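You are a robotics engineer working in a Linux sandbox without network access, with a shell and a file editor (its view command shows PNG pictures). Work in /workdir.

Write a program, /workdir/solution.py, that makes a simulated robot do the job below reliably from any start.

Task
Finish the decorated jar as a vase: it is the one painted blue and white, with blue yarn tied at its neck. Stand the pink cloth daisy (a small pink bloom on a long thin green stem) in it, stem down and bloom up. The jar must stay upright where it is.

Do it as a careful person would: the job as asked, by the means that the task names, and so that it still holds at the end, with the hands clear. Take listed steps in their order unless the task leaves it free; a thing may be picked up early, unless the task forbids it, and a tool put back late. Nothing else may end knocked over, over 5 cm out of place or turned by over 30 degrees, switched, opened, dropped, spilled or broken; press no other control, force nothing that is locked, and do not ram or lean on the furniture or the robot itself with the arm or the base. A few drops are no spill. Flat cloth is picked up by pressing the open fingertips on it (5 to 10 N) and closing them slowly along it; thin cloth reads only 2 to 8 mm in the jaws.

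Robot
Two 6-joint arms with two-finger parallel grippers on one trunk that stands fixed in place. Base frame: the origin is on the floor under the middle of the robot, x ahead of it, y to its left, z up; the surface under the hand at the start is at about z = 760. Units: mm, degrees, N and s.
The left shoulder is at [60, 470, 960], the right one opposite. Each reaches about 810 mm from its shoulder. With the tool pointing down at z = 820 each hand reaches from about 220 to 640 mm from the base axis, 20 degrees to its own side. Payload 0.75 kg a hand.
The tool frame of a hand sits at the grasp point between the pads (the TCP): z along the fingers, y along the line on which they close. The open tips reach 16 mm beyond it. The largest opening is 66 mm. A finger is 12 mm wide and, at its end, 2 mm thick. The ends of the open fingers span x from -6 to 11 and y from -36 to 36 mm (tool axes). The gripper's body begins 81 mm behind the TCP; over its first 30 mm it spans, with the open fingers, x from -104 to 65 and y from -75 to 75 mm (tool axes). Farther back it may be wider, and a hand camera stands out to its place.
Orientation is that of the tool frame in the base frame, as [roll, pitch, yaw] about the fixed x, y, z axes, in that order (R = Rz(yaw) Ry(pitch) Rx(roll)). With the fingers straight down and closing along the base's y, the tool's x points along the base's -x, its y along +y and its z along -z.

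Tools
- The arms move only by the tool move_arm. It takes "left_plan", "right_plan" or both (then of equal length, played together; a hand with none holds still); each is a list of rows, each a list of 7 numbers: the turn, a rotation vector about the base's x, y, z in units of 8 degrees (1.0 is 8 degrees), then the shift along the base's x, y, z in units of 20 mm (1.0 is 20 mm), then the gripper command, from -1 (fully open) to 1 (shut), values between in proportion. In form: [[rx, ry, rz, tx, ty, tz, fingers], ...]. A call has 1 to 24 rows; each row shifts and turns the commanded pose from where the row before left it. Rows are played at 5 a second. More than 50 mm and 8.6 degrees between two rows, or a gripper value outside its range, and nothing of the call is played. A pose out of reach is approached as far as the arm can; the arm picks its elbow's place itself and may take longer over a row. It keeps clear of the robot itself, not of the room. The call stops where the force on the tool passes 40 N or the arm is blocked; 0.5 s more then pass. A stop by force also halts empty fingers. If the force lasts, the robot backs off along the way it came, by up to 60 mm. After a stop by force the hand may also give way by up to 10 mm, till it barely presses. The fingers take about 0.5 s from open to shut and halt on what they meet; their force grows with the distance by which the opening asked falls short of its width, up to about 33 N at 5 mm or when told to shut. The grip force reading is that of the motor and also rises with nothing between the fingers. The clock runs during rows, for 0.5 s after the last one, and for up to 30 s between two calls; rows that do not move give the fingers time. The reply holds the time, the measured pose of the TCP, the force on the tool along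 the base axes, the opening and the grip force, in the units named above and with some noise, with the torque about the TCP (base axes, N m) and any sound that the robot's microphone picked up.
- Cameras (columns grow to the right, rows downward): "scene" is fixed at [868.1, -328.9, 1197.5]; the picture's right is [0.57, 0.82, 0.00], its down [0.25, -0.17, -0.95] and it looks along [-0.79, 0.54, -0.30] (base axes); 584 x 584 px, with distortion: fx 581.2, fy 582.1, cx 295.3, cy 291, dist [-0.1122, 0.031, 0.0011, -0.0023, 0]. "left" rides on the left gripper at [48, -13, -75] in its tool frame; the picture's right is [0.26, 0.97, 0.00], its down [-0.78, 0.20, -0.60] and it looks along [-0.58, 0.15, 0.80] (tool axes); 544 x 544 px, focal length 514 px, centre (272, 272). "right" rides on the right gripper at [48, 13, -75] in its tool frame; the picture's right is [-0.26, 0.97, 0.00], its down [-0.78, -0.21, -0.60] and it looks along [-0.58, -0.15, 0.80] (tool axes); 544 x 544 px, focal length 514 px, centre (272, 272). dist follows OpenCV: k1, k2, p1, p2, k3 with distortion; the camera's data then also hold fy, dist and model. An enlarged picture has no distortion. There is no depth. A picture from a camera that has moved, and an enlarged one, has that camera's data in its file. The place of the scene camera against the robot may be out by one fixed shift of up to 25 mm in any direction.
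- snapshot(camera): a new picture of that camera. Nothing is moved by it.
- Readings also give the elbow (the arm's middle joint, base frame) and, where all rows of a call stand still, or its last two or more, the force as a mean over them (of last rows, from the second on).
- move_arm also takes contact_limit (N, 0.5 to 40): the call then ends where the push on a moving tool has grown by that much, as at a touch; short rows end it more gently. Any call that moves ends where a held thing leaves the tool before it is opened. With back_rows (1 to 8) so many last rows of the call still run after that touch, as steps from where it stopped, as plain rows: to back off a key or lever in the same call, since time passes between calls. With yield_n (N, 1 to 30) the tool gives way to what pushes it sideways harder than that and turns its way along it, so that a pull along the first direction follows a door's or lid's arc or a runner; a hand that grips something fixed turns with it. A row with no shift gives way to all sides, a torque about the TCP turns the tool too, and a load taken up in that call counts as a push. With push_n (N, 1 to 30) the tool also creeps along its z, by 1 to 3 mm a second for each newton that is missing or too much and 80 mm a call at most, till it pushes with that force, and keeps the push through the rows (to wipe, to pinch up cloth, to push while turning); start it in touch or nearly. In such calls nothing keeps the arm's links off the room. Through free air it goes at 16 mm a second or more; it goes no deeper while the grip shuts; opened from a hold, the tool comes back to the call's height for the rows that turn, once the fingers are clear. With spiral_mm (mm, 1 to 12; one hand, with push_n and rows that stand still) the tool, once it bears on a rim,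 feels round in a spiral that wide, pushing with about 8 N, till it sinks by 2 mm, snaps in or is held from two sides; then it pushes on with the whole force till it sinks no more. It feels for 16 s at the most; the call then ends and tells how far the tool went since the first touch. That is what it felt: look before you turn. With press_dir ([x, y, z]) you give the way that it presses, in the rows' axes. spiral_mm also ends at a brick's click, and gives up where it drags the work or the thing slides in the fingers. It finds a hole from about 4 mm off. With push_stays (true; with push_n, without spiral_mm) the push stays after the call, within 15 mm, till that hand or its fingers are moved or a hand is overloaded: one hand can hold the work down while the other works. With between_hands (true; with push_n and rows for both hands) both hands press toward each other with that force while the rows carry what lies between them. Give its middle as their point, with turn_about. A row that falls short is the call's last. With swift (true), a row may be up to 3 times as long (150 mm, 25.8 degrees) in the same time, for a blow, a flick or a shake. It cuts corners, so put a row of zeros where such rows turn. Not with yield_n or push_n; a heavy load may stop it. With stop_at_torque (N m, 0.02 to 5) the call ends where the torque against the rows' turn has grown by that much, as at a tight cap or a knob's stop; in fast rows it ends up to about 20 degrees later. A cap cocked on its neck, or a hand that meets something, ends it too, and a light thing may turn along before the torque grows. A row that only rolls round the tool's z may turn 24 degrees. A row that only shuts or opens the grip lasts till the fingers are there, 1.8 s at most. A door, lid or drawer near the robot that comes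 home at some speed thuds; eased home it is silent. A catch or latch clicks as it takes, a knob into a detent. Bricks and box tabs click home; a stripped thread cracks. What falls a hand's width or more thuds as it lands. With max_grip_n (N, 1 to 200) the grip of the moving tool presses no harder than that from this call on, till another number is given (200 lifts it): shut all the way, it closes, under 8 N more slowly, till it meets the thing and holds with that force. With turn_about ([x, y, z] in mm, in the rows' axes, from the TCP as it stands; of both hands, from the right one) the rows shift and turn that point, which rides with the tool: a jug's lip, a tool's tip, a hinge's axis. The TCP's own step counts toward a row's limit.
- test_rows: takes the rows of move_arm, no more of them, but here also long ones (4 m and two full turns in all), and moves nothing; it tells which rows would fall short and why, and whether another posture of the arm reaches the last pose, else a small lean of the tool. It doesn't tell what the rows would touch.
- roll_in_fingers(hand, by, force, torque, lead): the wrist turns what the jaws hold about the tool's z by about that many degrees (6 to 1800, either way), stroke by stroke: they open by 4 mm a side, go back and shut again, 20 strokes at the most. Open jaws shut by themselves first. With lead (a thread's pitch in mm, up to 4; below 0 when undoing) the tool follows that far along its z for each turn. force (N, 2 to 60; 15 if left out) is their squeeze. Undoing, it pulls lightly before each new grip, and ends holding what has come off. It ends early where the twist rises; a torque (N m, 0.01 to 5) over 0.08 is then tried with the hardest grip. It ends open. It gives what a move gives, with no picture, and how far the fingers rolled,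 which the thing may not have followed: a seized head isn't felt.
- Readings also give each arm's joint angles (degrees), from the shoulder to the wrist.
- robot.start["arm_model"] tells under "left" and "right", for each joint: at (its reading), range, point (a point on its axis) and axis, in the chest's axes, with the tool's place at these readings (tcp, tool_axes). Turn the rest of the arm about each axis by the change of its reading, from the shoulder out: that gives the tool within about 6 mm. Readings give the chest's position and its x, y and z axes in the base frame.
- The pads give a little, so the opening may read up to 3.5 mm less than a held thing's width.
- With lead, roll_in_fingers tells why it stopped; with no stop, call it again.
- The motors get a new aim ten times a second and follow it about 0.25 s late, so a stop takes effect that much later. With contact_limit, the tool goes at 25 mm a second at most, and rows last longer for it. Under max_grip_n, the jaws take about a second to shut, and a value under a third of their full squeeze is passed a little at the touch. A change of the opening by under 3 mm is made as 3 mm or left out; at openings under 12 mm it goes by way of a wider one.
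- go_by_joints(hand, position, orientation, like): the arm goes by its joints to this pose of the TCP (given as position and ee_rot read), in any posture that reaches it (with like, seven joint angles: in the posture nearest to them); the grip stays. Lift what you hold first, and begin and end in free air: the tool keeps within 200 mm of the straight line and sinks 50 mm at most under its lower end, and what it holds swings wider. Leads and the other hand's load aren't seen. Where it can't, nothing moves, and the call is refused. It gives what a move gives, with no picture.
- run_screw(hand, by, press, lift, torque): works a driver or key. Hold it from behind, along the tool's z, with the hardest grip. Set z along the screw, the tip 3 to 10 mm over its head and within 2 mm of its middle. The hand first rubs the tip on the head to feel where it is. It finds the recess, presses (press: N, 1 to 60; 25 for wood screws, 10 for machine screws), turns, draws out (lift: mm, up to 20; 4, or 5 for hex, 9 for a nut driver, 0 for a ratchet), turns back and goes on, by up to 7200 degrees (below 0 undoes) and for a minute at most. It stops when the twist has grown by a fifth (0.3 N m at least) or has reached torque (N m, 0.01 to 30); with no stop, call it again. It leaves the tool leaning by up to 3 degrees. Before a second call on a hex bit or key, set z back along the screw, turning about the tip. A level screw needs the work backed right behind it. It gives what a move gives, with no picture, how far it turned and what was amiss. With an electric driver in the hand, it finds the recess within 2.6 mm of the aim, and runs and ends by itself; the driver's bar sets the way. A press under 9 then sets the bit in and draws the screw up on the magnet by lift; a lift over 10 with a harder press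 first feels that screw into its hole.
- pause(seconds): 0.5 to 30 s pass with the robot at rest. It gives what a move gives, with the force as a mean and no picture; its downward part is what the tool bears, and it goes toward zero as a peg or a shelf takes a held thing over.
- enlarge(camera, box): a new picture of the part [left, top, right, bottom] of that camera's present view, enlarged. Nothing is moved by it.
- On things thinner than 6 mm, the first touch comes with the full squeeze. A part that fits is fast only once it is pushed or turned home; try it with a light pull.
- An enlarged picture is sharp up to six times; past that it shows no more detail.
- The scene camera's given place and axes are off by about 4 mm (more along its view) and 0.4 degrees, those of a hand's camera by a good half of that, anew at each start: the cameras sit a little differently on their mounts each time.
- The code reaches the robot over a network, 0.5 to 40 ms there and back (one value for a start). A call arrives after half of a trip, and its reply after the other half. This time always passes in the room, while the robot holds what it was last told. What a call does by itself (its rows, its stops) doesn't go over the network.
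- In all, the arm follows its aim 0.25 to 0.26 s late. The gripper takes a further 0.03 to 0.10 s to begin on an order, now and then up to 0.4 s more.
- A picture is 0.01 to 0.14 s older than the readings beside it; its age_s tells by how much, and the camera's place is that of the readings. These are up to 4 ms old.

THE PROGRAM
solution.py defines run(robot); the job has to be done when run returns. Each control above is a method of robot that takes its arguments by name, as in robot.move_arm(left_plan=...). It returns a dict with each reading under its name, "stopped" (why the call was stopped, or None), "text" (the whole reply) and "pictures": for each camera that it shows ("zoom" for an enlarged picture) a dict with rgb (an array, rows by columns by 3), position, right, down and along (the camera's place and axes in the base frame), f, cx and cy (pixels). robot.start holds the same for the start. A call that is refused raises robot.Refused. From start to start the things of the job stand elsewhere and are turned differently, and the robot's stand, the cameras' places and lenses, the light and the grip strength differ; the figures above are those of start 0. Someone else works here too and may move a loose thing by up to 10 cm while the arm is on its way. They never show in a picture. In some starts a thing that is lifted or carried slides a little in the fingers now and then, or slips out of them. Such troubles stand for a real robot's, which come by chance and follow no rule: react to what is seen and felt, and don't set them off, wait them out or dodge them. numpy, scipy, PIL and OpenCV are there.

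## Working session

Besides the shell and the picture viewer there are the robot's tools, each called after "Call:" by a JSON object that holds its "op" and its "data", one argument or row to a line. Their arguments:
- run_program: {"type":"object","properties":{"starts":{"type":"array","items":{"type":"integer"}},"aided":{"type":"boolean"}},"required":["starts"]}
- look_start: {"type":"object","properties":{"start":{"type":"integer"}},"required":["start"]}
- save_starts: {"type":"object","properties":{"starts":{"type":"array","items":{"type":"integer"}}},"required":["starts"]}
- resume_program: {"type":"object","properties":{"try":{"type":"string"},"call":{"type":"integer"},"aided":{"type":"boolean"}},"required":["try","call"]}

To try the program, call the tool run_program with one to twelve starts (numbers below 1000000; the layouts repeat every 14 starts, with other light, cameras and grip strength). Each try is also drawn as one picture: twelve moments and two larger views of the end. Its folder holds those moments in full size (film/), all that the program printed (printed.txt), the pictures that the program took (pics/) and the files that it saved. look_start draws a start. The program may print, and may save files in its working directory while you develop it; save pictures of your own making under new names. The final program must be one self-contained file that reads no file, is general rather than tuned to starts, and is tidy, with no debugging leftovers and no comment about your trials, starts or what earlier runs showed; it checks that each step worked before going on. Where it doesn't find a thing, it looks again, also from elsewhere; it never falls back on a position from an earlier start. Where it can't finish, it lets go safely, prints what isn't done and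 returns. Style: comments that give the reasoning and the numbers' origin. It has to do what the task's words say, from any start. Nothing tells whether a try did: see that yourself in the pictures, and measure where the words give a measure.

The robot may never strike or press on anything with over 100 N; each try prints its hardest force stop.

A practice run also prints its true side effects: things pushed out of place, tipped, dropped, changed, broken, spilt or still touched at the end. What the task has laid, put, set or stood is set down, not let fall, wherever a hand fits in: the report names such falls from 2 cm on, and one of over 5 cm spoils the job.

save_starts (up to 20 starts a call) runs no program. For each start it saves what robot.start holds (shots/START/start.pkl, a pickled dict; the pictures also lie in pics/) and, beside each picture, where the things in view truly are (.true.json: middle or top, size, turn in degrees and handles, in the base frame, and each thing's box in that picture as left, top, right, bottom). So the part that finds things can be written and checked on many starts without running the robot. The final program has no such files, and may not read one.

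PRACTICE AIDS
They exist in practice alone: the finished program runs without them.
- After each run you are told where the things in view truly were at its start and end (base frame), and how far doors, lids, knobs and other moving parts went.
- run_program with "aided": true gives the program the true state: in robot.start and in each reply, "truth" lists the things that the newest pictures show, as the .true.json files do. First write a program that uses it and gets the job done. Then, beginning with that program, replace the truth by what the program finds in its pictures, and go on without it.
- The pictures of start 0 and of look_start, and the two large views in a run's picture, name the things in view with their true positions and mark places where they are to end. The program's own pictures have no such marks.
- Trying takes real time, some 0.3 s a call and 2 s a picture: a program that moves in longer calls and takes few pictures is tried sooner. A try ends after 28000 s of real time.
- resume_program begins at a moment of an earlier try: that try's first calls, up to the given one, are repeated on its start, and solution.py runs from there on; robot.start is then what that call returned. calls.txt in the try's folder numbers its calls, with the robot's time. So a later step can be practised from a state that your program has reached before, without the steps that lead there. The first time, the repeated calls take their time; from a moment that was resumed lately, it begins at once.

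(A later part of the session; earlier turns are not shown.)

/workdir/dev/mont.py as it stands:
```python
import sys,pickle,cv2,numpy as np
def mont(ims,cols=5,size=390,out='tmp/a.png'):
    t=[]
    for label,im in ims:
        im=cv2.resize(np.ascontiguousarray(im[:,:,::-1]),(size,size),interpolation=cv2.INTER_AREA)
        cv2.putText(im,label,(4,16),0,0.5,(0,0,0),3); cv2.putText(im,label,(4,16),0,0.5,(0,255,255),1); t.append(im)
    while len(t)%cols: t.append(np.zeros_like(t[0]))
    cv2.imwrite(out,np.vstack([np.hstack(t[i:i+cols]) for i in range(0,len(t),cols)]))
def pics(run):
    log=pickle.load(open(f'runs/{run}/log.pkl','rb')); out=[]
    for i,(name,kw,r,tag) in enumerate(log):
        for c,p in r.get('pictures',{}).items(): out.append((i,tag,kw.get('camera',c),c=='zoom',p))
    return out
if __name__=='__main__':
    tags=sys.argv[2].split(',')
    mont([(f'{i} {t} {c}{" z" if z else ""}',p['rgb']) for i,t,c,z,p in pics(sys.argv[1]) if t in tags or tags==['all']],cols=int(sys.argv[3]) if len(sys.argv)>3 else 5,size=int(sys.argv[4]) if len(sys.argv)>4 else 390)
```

View /workdir/runs/005_start3/film.png

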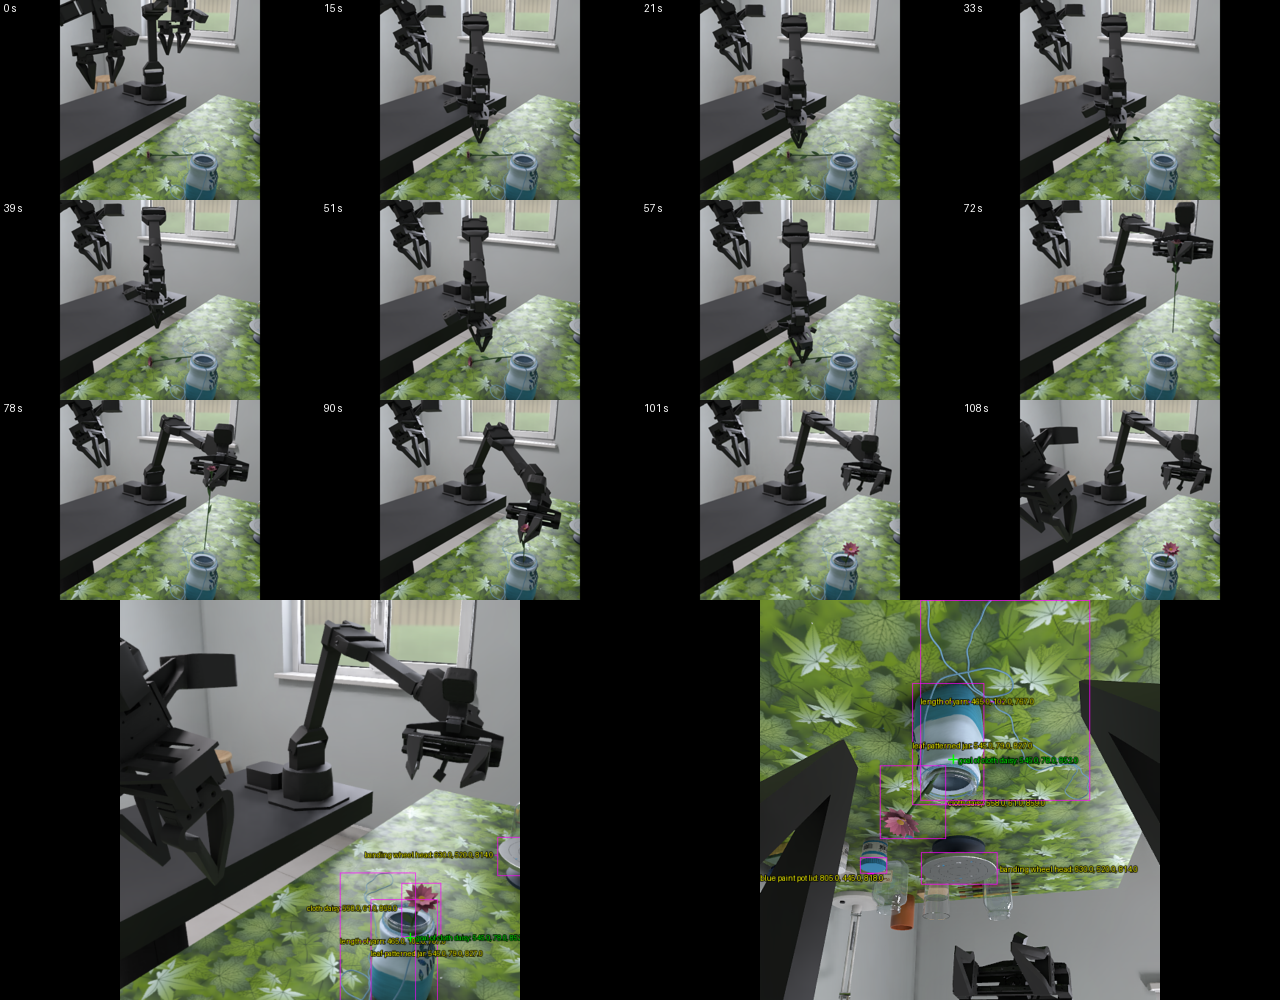

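View /workdir/runs/005_start12/film.png

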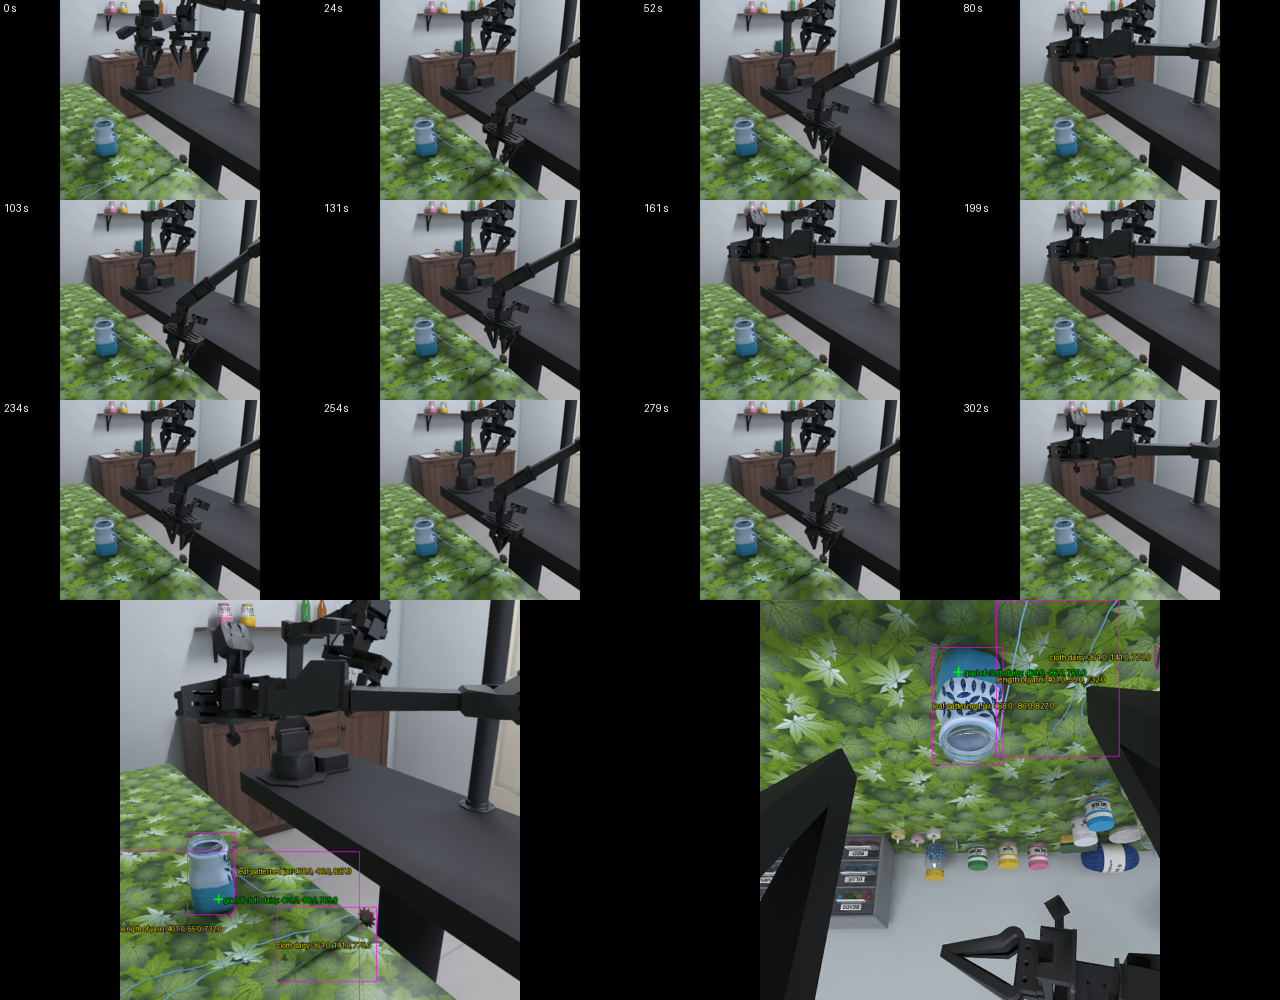

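```bash
cd /workdir && for s in 1 2 4 5 6 7 8 10 11 13; do echo "== $s"; grep -E "plan|gap [0-9.]+ $|release|stands\?|STOP|SOUND|refuses" runs/005_start$s/say.txt | grep -v "held:" | cut -c1-90; grep "held:" runs/005_start$s/say.txt | tail -1 | cut -c1-200; done; python dev/mont.py 005_start13 stand_in_jar,stands 5 380
```

```text
== 1
[6 2s] plan 37 left (-1, 0, 0) [ 42.   29.4  87.7  -0.   62.9 -51.2] (290, ([[  41.6,   41
[32 31s] gap 0.0 
[79 63s] release at [-5.3 14.8  7.8] 
[87 73s] stands? 0.97 off 26 tip [11.9 25.6  6. ] lean 22.309857846578705 
[77 60s]    held: spread 68 bloom 0.75 tip [-9.1 12.2 22. ] moved [[ 5.3  2.3  2. ]  [-4.8 -6.1  1.7]] tilt 7.9 gap 0.0 
== 2
[6 2s] plan 8 right (-1, 0, 0) [-72.5  -1.1 134.7   0.1  46.5  89.8] (200, ([[-67.5,  14.5
[29 33s] gap 8.4 
[72 59s] release at [16.3  5.3  9. ] 
[80 68s] stands? 0.64 off 22 tip [37.2 -5.3 10.7] lean 25.40095763086085 
[70 57s]    held: spread 67 bloom 0.62 tip [11.1  9.4 17.8] moved [[ 2.2 -2.  -0.2]  [-4.5  3.7 -0.6]] tilt 7.1 gap 7.8 
== 4
[6 2s] plan 10 left (-1, 0, 0) [33.5 33.5 80.6  0.  66.  -1.2] (260, ([[  39. ,   29.7,   
[30 26s] gap 1.9 
[78 58s] release at [ 3.4 16.1  9.6] 
[86 67s] stands? 0.95 off 16 tip [21.1 29.3 11.2] lean 22.481293575031476 
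[76 55s]    held: spread 74 bloom 0.64 tip [ 2.  12.9 20.3] moved [[ 3.6  1.2  1.1]  [-0.8 -3.5  0.4]] tilt 6.6 gap 1.6 
== 5
[8 2s] plan 14 left (-1, 0, 0) [ 53.5  22.3 100.1  -0.1  57.7 -96.5] (280, ([[  39.2,   31
[35 35s] gap 7.3 
[82 66s] release at [-3.3 16.   9.4] 
[90 74s] stands? 0.84 off 17 tip [-4.1 40.6 10.7] lean 25.07601688518244 
[78 61s]    held: spread 0 bloom 0.56 tip [-2.2 18.3 21.4] moved [[-0.2 -2.3  0.8]  [ 0.5  3.2  1.6]] tilt 9.7 gap 1.6 
== 6
[6 2s] plan 22 left (-1, 0, 0) [ 32.   45.2  59.2   0.   75.6 106.9] (330, ([[  64.1,   29
[33 30s] gap 8.7 
[80 64s] release at [-12.7   9.3   9.3] 
[88 73s] stands? 0.78 off 26 tip [-7.  21.9  8. ] lean 20.34588625346116 
[76 60s]    held: spread 0 bloom 0.6 tip [-15.4   7.8  19.5] moved [[-1.4 -0.2 -0.6]  [-2.6 -0.5 -0.4]] tilt 8.1 gap 7.8 
== 7
[5 2s] plan 21 left (-1, 0, 0) [ 41.6  30.6  85.6   0.   63.7 139.4] (330, ([[  66.9,   34
[29 32s] gap 8.8 
[80 65s] release at [-15.8   9.4   8.2] 
[88 74s] stands? 0.91 off 28 tip [-23.6  19.9   5.5] lean 23.54490116883164 
[79 63s]    held: spread 73 bloom 0.48 tip [-7.1  1.  20. ] moved [[-6.8  2.7  2.3]  [ 7.8 -7.6  0.5]] tilt 3.4 gap 1.6 
== 8
[6 2s] plan 67 left (-1, 0, -10) [36.4 56.3 38.7  7.5 78.4 41.3] (340, ([[  62.8,   32.3, 
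[32 29s] gap 1.4 
[78 61s] release at [-13.2   6.2  12.6] 
[86 70s] stands? 0.72 off 25 tip [-29.8   9.9  11.3] lean 23.19851380716696 
[74 56s]    held: spread 0 bloom 0.64 tip [-12.3   5.1  21.3] moved [[ 1.  -0.5  1.3]  [ 0.5 -0.2  1.4]] tilt 8.0 gap 1.4 
== 10
[5 2s] plan 20 left (-1, 0, 0) [ 43.8  23.8  97.5  -0.   58.8 -48.8] (280, ([[  42.9,   33
[30 33s] gap 1.5 
[79 65s] release at [-3.1 14.5 11.5] 
[93 76s] stands? 0.86 off 27 tip [-4.4 21.9  7.5] lean 20.94663370423312 
[75 60s]    held: spread 78 bloom 0.65 tip [-0.8 15.3 18. ] moved [[-0.4  2.4 -0.2]  [ 4.4 -1.3 -0.8]] tilt 7.0 gap 1.5 
== 11
[6 2s] plan 35 left (-1, 0, 0) [ 46.8  40.3  68.3  -0.   71.4 -59.2] (330, ([[  60.2,   36
[33 32s] gap 1.4 
[79 64s] release at [-3.1 18.9  8.1] 
[87 72s] stands? 0.86 off 25 tip [ 8.6 32.1  9.2] lean 24.565274875197606 
[78 62s]    held: spread 73 bloom 0.74 tip [-0.   9.7 18. ] moved [[-0.8  3.9 -0.5]  [ 1.9 -5.6 -1.6]] tilt 5.4 gap 1.4 
== 13
[6 2s] plan 34 right (-1, 0, -10) [ 58.8  46.5  57.3  -0.6  66.3 -86.6] (90, ([[  -7.6,   
[30 34s] gap 0.0 
[78 67s] release at [  2.9 -14.8  12.3] 
[86 76s] stands? 0.91 off 28 tip [-16.2 -21.3   1.9] lean 21.875285004830456 
[74 62s]    held: spread 67 bloom 0.68 tip [  6.  -23.4  25.8] moved [[-6.   5.4  3.6]  [ 7.5 -4.   5.7]] tilt 11.5 gap 0.0 
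```

View /workdir/tmp/a.png

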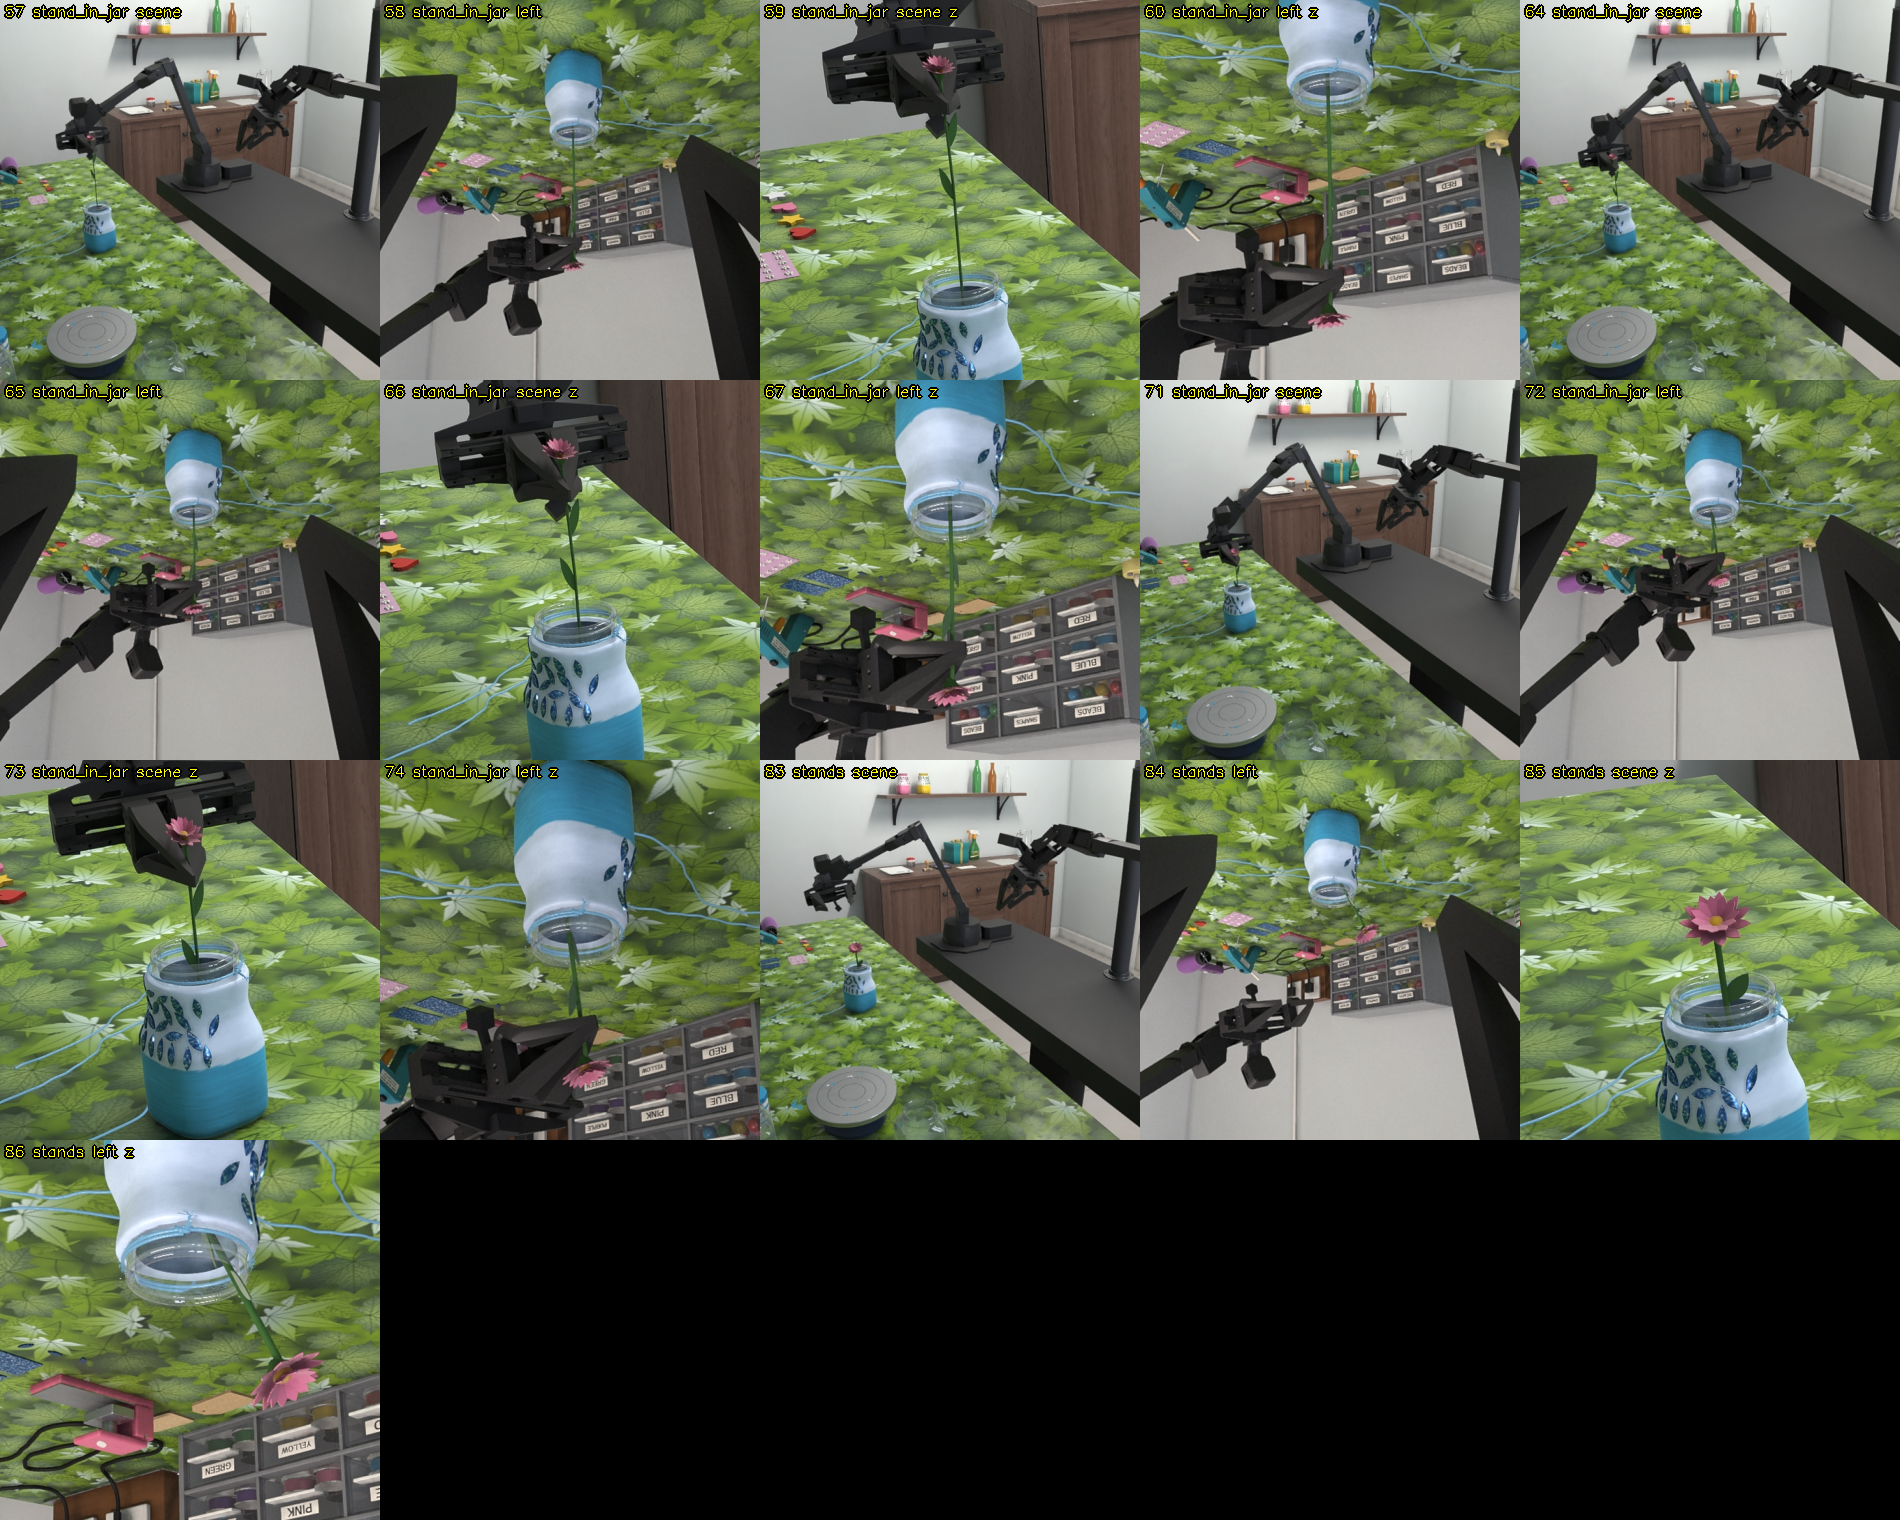

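```bash
cd /workdir && cat > dev/rd.py <<'E'
import sys,pickle,numpy as np
np.set_printoptions(precision=1,suppress=True,linewidth=200)
log=pickle.load(open(f'runs/{sys.argv[1]}/log.pkl','rb')); a,b=int(sys.argv[2]),int(sys.argv[3])
for i,(n,kw,r,tag) in enumerate(log):
    if a<=i<=b and n=='move_arm':
        h='left' if 'left_plan' in kw else 'right'; rows=np.array(kw[h+'_plan'])
        print(i,h[0],len(rows),'d',rows[:,3:6].sum(0)*20,'r',rows[:,:3].sum(0)*8,'g',rows[-1,6],'->',np.array(r[h+'_position']),np.array(r[h+'_ee_rot']),'F',np.array(r[h+'_wrist_force']),'gap',r[h+'_finger_gap'],r[h+'_grasp_force'],r['stopped'] or '')
E
python dev/rd.py 005_start13 60 83; python dev/rd.py 005_start8 60 83; grep held: runs/005_start13/say.txt runs/005_start8/say.txt | cut -d: -f3- | cut -c1-150; python dev/mont.py 005_start8 stand_in_jar,stands 5 380
```

```text
61 r 7 d [ -0.4   2.7 -52.9] r [-0.8 -0.   0. ] g 1.0 -> [ 478.6 -323.  1003.5] [-140.5   86.9  -50.4] F [ 0.7 -1.3  5.3] gap 0.0 27.3 
68 r 6 d [  2.4   8.3 -39.6] r [-8.3  1.2 -0.1] g 1.0 -> [ 480.1 -316.   963.5] [-176.1   78.9  -85.9] F [ 0.7 -0.9  5. ] gap 0.0 27.1 
75 r 6 d [  5.3  -3.6 -16.6] r [ 3.   3.5 -0.8] g 1.0 -> [ 485.6 -317.6  952.4] [ 165.2   82.1 -105.7] F [-10.2   1.3  12.3] gap 0.0 26.2 
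76 r 3 d [-0.4 -2.  -5.8] r [-0.5  0.8  0.6] g 1.0 -> [ 486.8 -317.8  952. ] [ 161.4   82.2 -108.9] F [-9.9  3.5 14.6] gap 0.0 25.2 
77 r 3 d [-1.6 -1.8 -5.4] r [-0.7  0.4  0.1] g 1.0 -> [ 487.1 -318.1  951.7] [ 161.1   82.2 -109.3] F [-2.3  3.9 17.7] gap 0.0 25.7 
78 r 3 d [-1.9 -1.5 -5.1] r [-0.7  0.3  0.2] g 1.0 -> [ 486.9 -318.5  951.1] [ 161.8   82.1 -108.4] F [-7.4  5.2 21.3] gap 0.0 25.4 
79 r 6 d [0. 0. 0.] r [0. 0. 0.] g -1.0 -> [ 482.  -321.6  930.9] [ 154.6   79.1 -114.5] F [-1.6  0.7  7.2] gap 65.7 0.1 
80 r 11 d [   4.9 -106.9   20.2] r [ 2.4 -2.2 -1. ] g -1.0 -> [ 485.9 -428.3  947.9] [ 161.6   81.8 -109.2] F [-13.8   6.5   3.4] gap 65.7 0.0 
81 r 11 d [  1.   -0.2 113.2] r [ 0.3 -0.1  0.6] g -1.0 -> [ 490.3 -431.3 1042.2] [ 146.1   81.6 -123.9] F [-0.3  1.3 -9.9] gap 65.7 0.0 
60 l 7 d [  0.    1.2 -53.5] r [-0.7  0.3  0.3] g 1.0 -> [495.8 -31.4 992.5] [-151.7   82.1 -171.7] F [ 2.7 -4.2  5.3] gap 1.4 13.4 
67 l 5 d [ 10.2  -2.2 -34.1] r [2.5 7.  0.3] g 1.0 -> [505.3 -29.6 953.8] [-167.6   75.2  173.2] F [-12.4  18.3   3.8] gap 1.4 13.1 
68 l 2 d [ 0.7 -3.9  4.2] r [-0.5  0.1 -0.3] g 1.0 -> [507.7 -33.6 958. ] [-166.    75.3  174.7] F [-10.8  16.1   2.8] gap 1.4 13.2 
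75 l 4 d [ -4.3   1.3 -13.3] r [-0.1  0.1  0. ] g 1.0 -> [504.4 -34.1 950.3] [-163.2   75.2  177.1] F [ 1.5 -0.8  4.6] gap 1.4 13.2 
76 l 3 d [-1.2  0.6 -5.9] r [0.6 0.1 0.1] g 1.0 -> [504.9 -32.2 949.2] [-164.3   75.6  176.5] F [0.2 2.6 5.7] gap 1.4 13.8 
77 l 3 d [-1.7 -1.3 -4.8] r [ 0.3  0.5 -0.3] g 1.0 -> [504.5 -33.1 949.5] [-163.6   75.7  177.2] F [0.1 2.8 7. ] gap 1.4 13.4 
78 l 3 d [-1.3 -0.4 -5.1] r [ 0.5  0.6 -0.4] g 1.0 -> [504.2 -33.4 949.4] [-165.8   75.9  174.8] F [0.  2.1 8.9] gap 1.6 13.7 
79 l 6 d [0. 0. 0.] r [0. 0. 0.] g -1.0 -> [501.  -34.  934.3] [-168.    74.3  172.3] F [ 1.  -1.2  3.2] gap 65.8 0.2 
80 l 11 d [-100.2   38.2   15.1] r [-0.7 -1.5  0.4] g -1.0 -> [401.9   2.  932.2] [-172.6   74.4  167.8] F [  7.8 -16.   -6.5] gap 65.6 0.0 
81 l 12 d [ -1.1   2.2 127.2] r [-1.9 -1.2  0.4] g -1.0 -> [ 399.     2.4 1051.6] [-166.9   75.8  174.2] F [ 0.2  2.3 -8.6] gap 65.6 0.1 
 spread 61 bloom 0.51 tip [  1.9   0.9 208.1] moved [[ 0.1 -0.5 -4.3]  [-6.2 -6.1 -3.9]] tilt 4.1 gap 0.0 
 spread 60 bloom 0.48 tip [ -0.9  -4.1 159.8] moved [[ 1.   1.7  0.4]  [-0.6 -2.4  0.4]] tilt 1.2 gap 0.0 
 spread 60 bloom 0.64 tip [  0.3  -0.2 108. ] moved [[-0.2 -3.2 -1.7]  [-0.8  0.8 -1.7]] tilt 0.8 gap 0.0 
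 spread 61 bloom 0.68 tip [ 1.4  2.1 58.4] moved [[-2.4  0.3  0.3]  [ 2.5 -1.9  0.4]] tilt 1.2 gap 0.0 
 spread 67 bloom 0.68 tip [  6.  -23.4  25.8] moved [[-6.   5.4  3.6]  [ 7.5 -4.   5.7]] tilt 11.5 gap 0.0 
 spread 66 bloom 0.39 tip [  8.7 -11.1 205.4] moved [[-15.5 -19.7   6.6]  [ -3.3  -8.6   7.9]] tilt 6.7 gap 1.4 
 spread 61 bloom 0.52 tip [ -1.8  -0.6 156. ] moved [[-1.   1.4 -5. ]  [-2.  -1.2 -5. ]] tilt 0.9 gap 1.4 
 spread 62 bloom 0.62 tip [  0.7   1.  108.2] moved [[-1.  -2.4 -1.2]  [-1.4  0.1 -1.2]] tilt 0.8 gap 1.4 
 spread 0 bloom 0.64 tip [-3.7 -0.  52.3] moved [[-0.2  0.1 -3.4]  [-0.7  0.4 -3.4]] tilt 0.6 gap 1.4 
 spread 0 bloom 0.64 tip [-12.3   5.1  21.3] moved [[ 1.  -0.5  1.3]  [ 0.5 -0.2  1.4]] tilt 8.0 gap 1.4 
```

View /workdir/tmp/a.png

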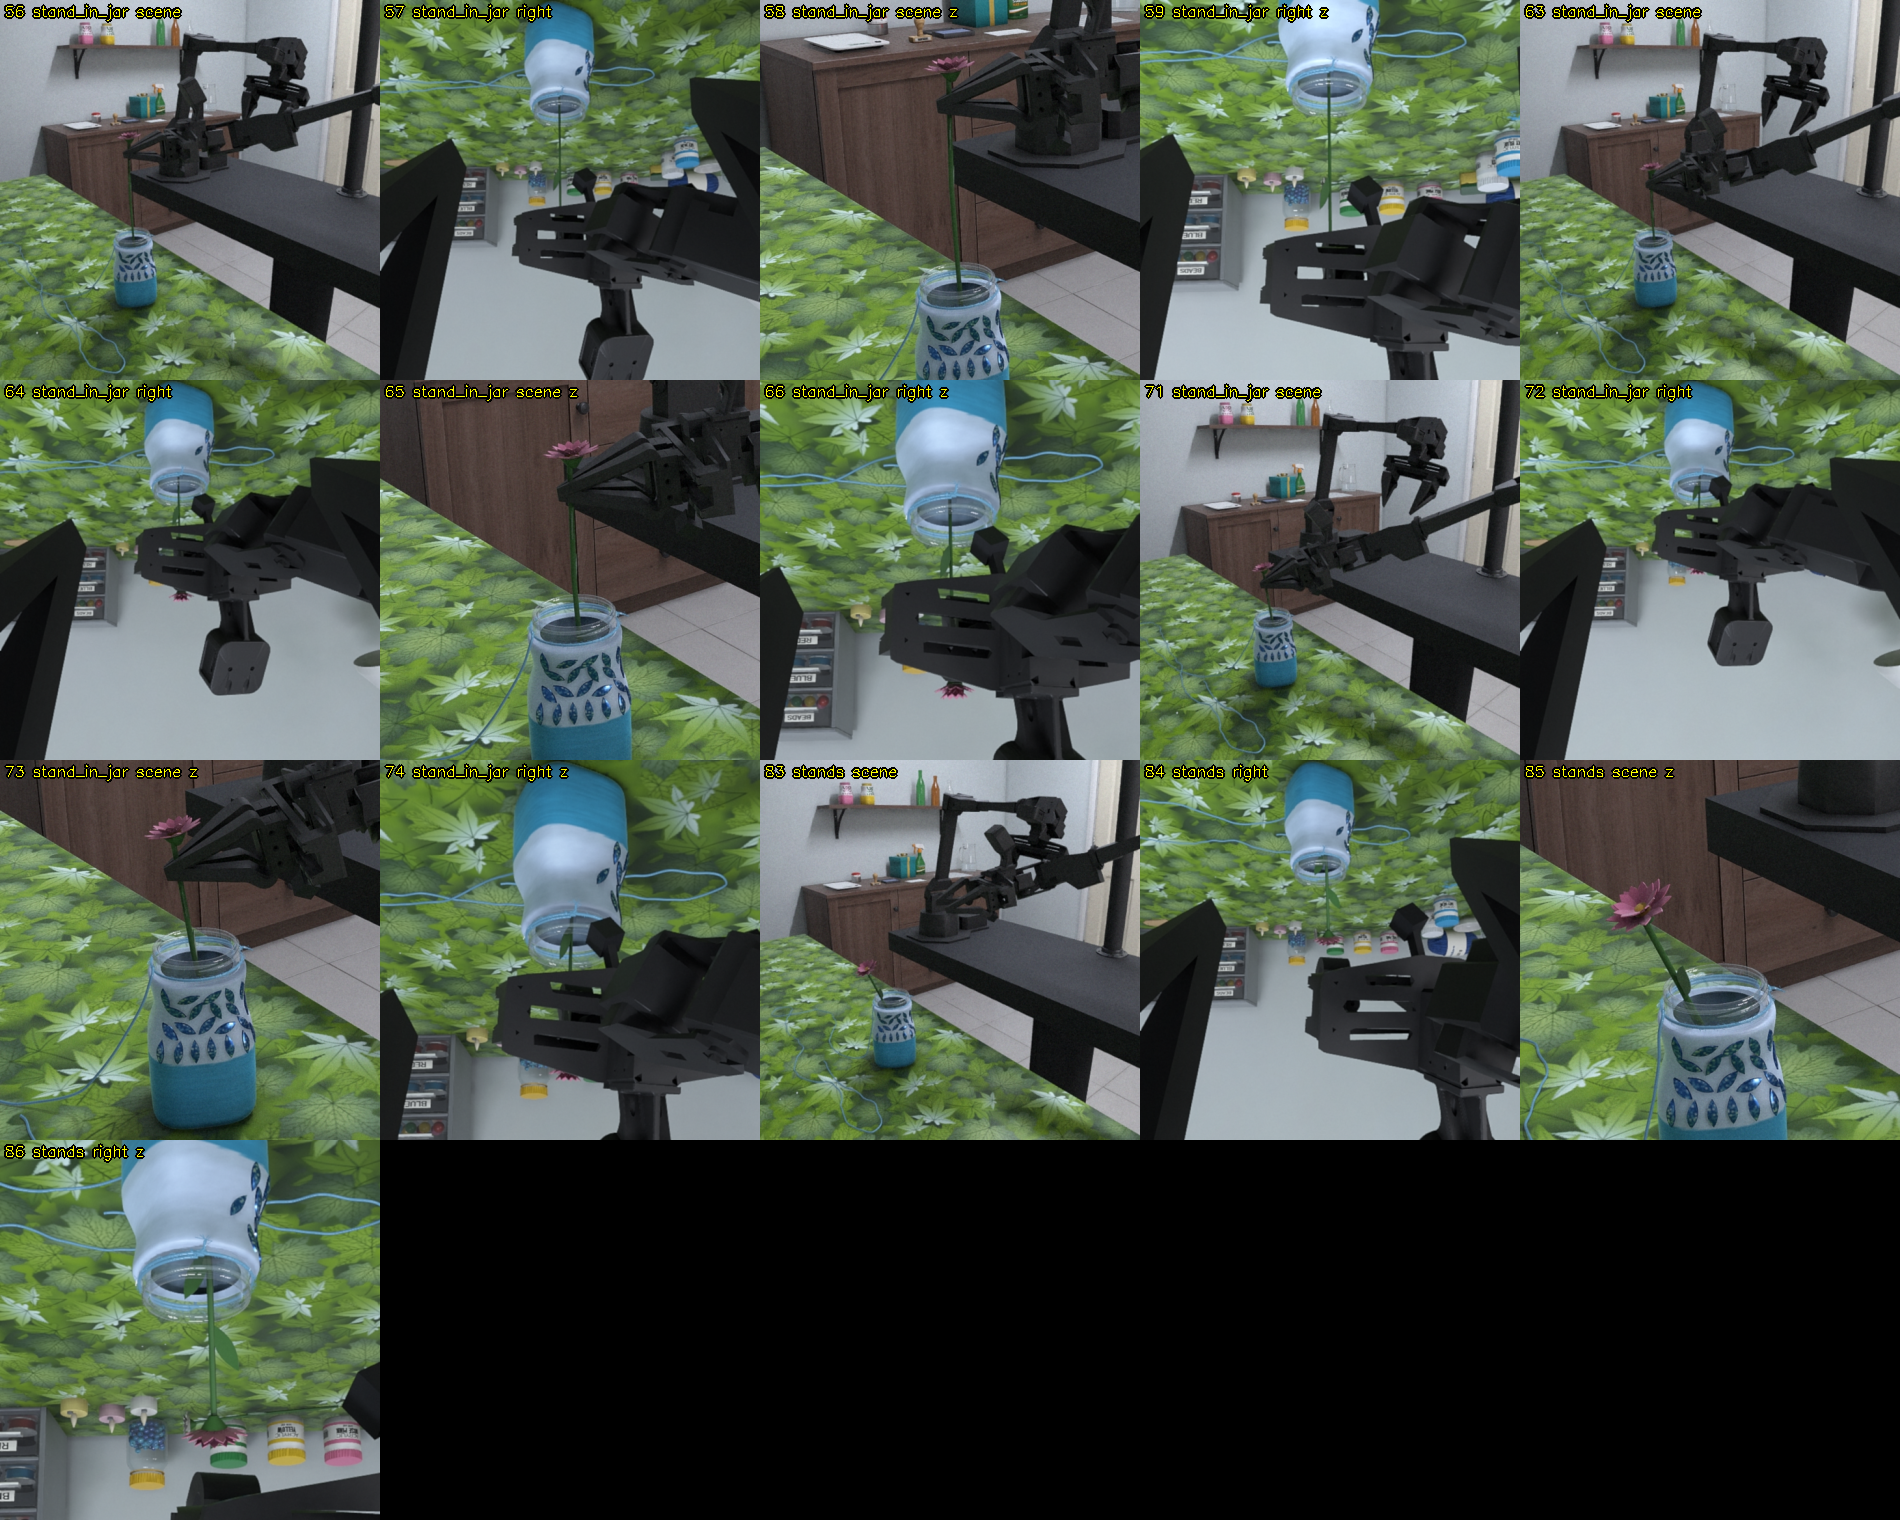

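```bash
cd /workdir && cat > dev/holds.py <<'E'
import sys,glob; sys.path.insert(0,'dev')
from mont import *
ims=[]
k=int(sys.argv[2]) if len(sys.argv)>2 else 0
for run in sorted(glob.glob(f'runs/{sys.argv[1]}_start*'),key=lambda s:int(s.split('start')[1])):
    run=run[5:]; p=[x for x in pics(run) if x[1]=='check_hold']
    if len(p)>k: ims.append((f'{run} {p[k][0]}',p[k][4]['rgb']))
mont(ims,cols=4,size=420)
E
python dev/holds.py 005; cp tmp/a.png tmp/b.png; python - <<'E'
import sys; sys.path.insert(0,'/workdir/dev')
from mont import *
mont([(f'{i} {t} {c}{" z" if z else ""}',p['rgb']) for i,t,c,z,p in pics('005_start12') if 9<i<32],cols=5,size=380)
E
```

```text
(no output)
```

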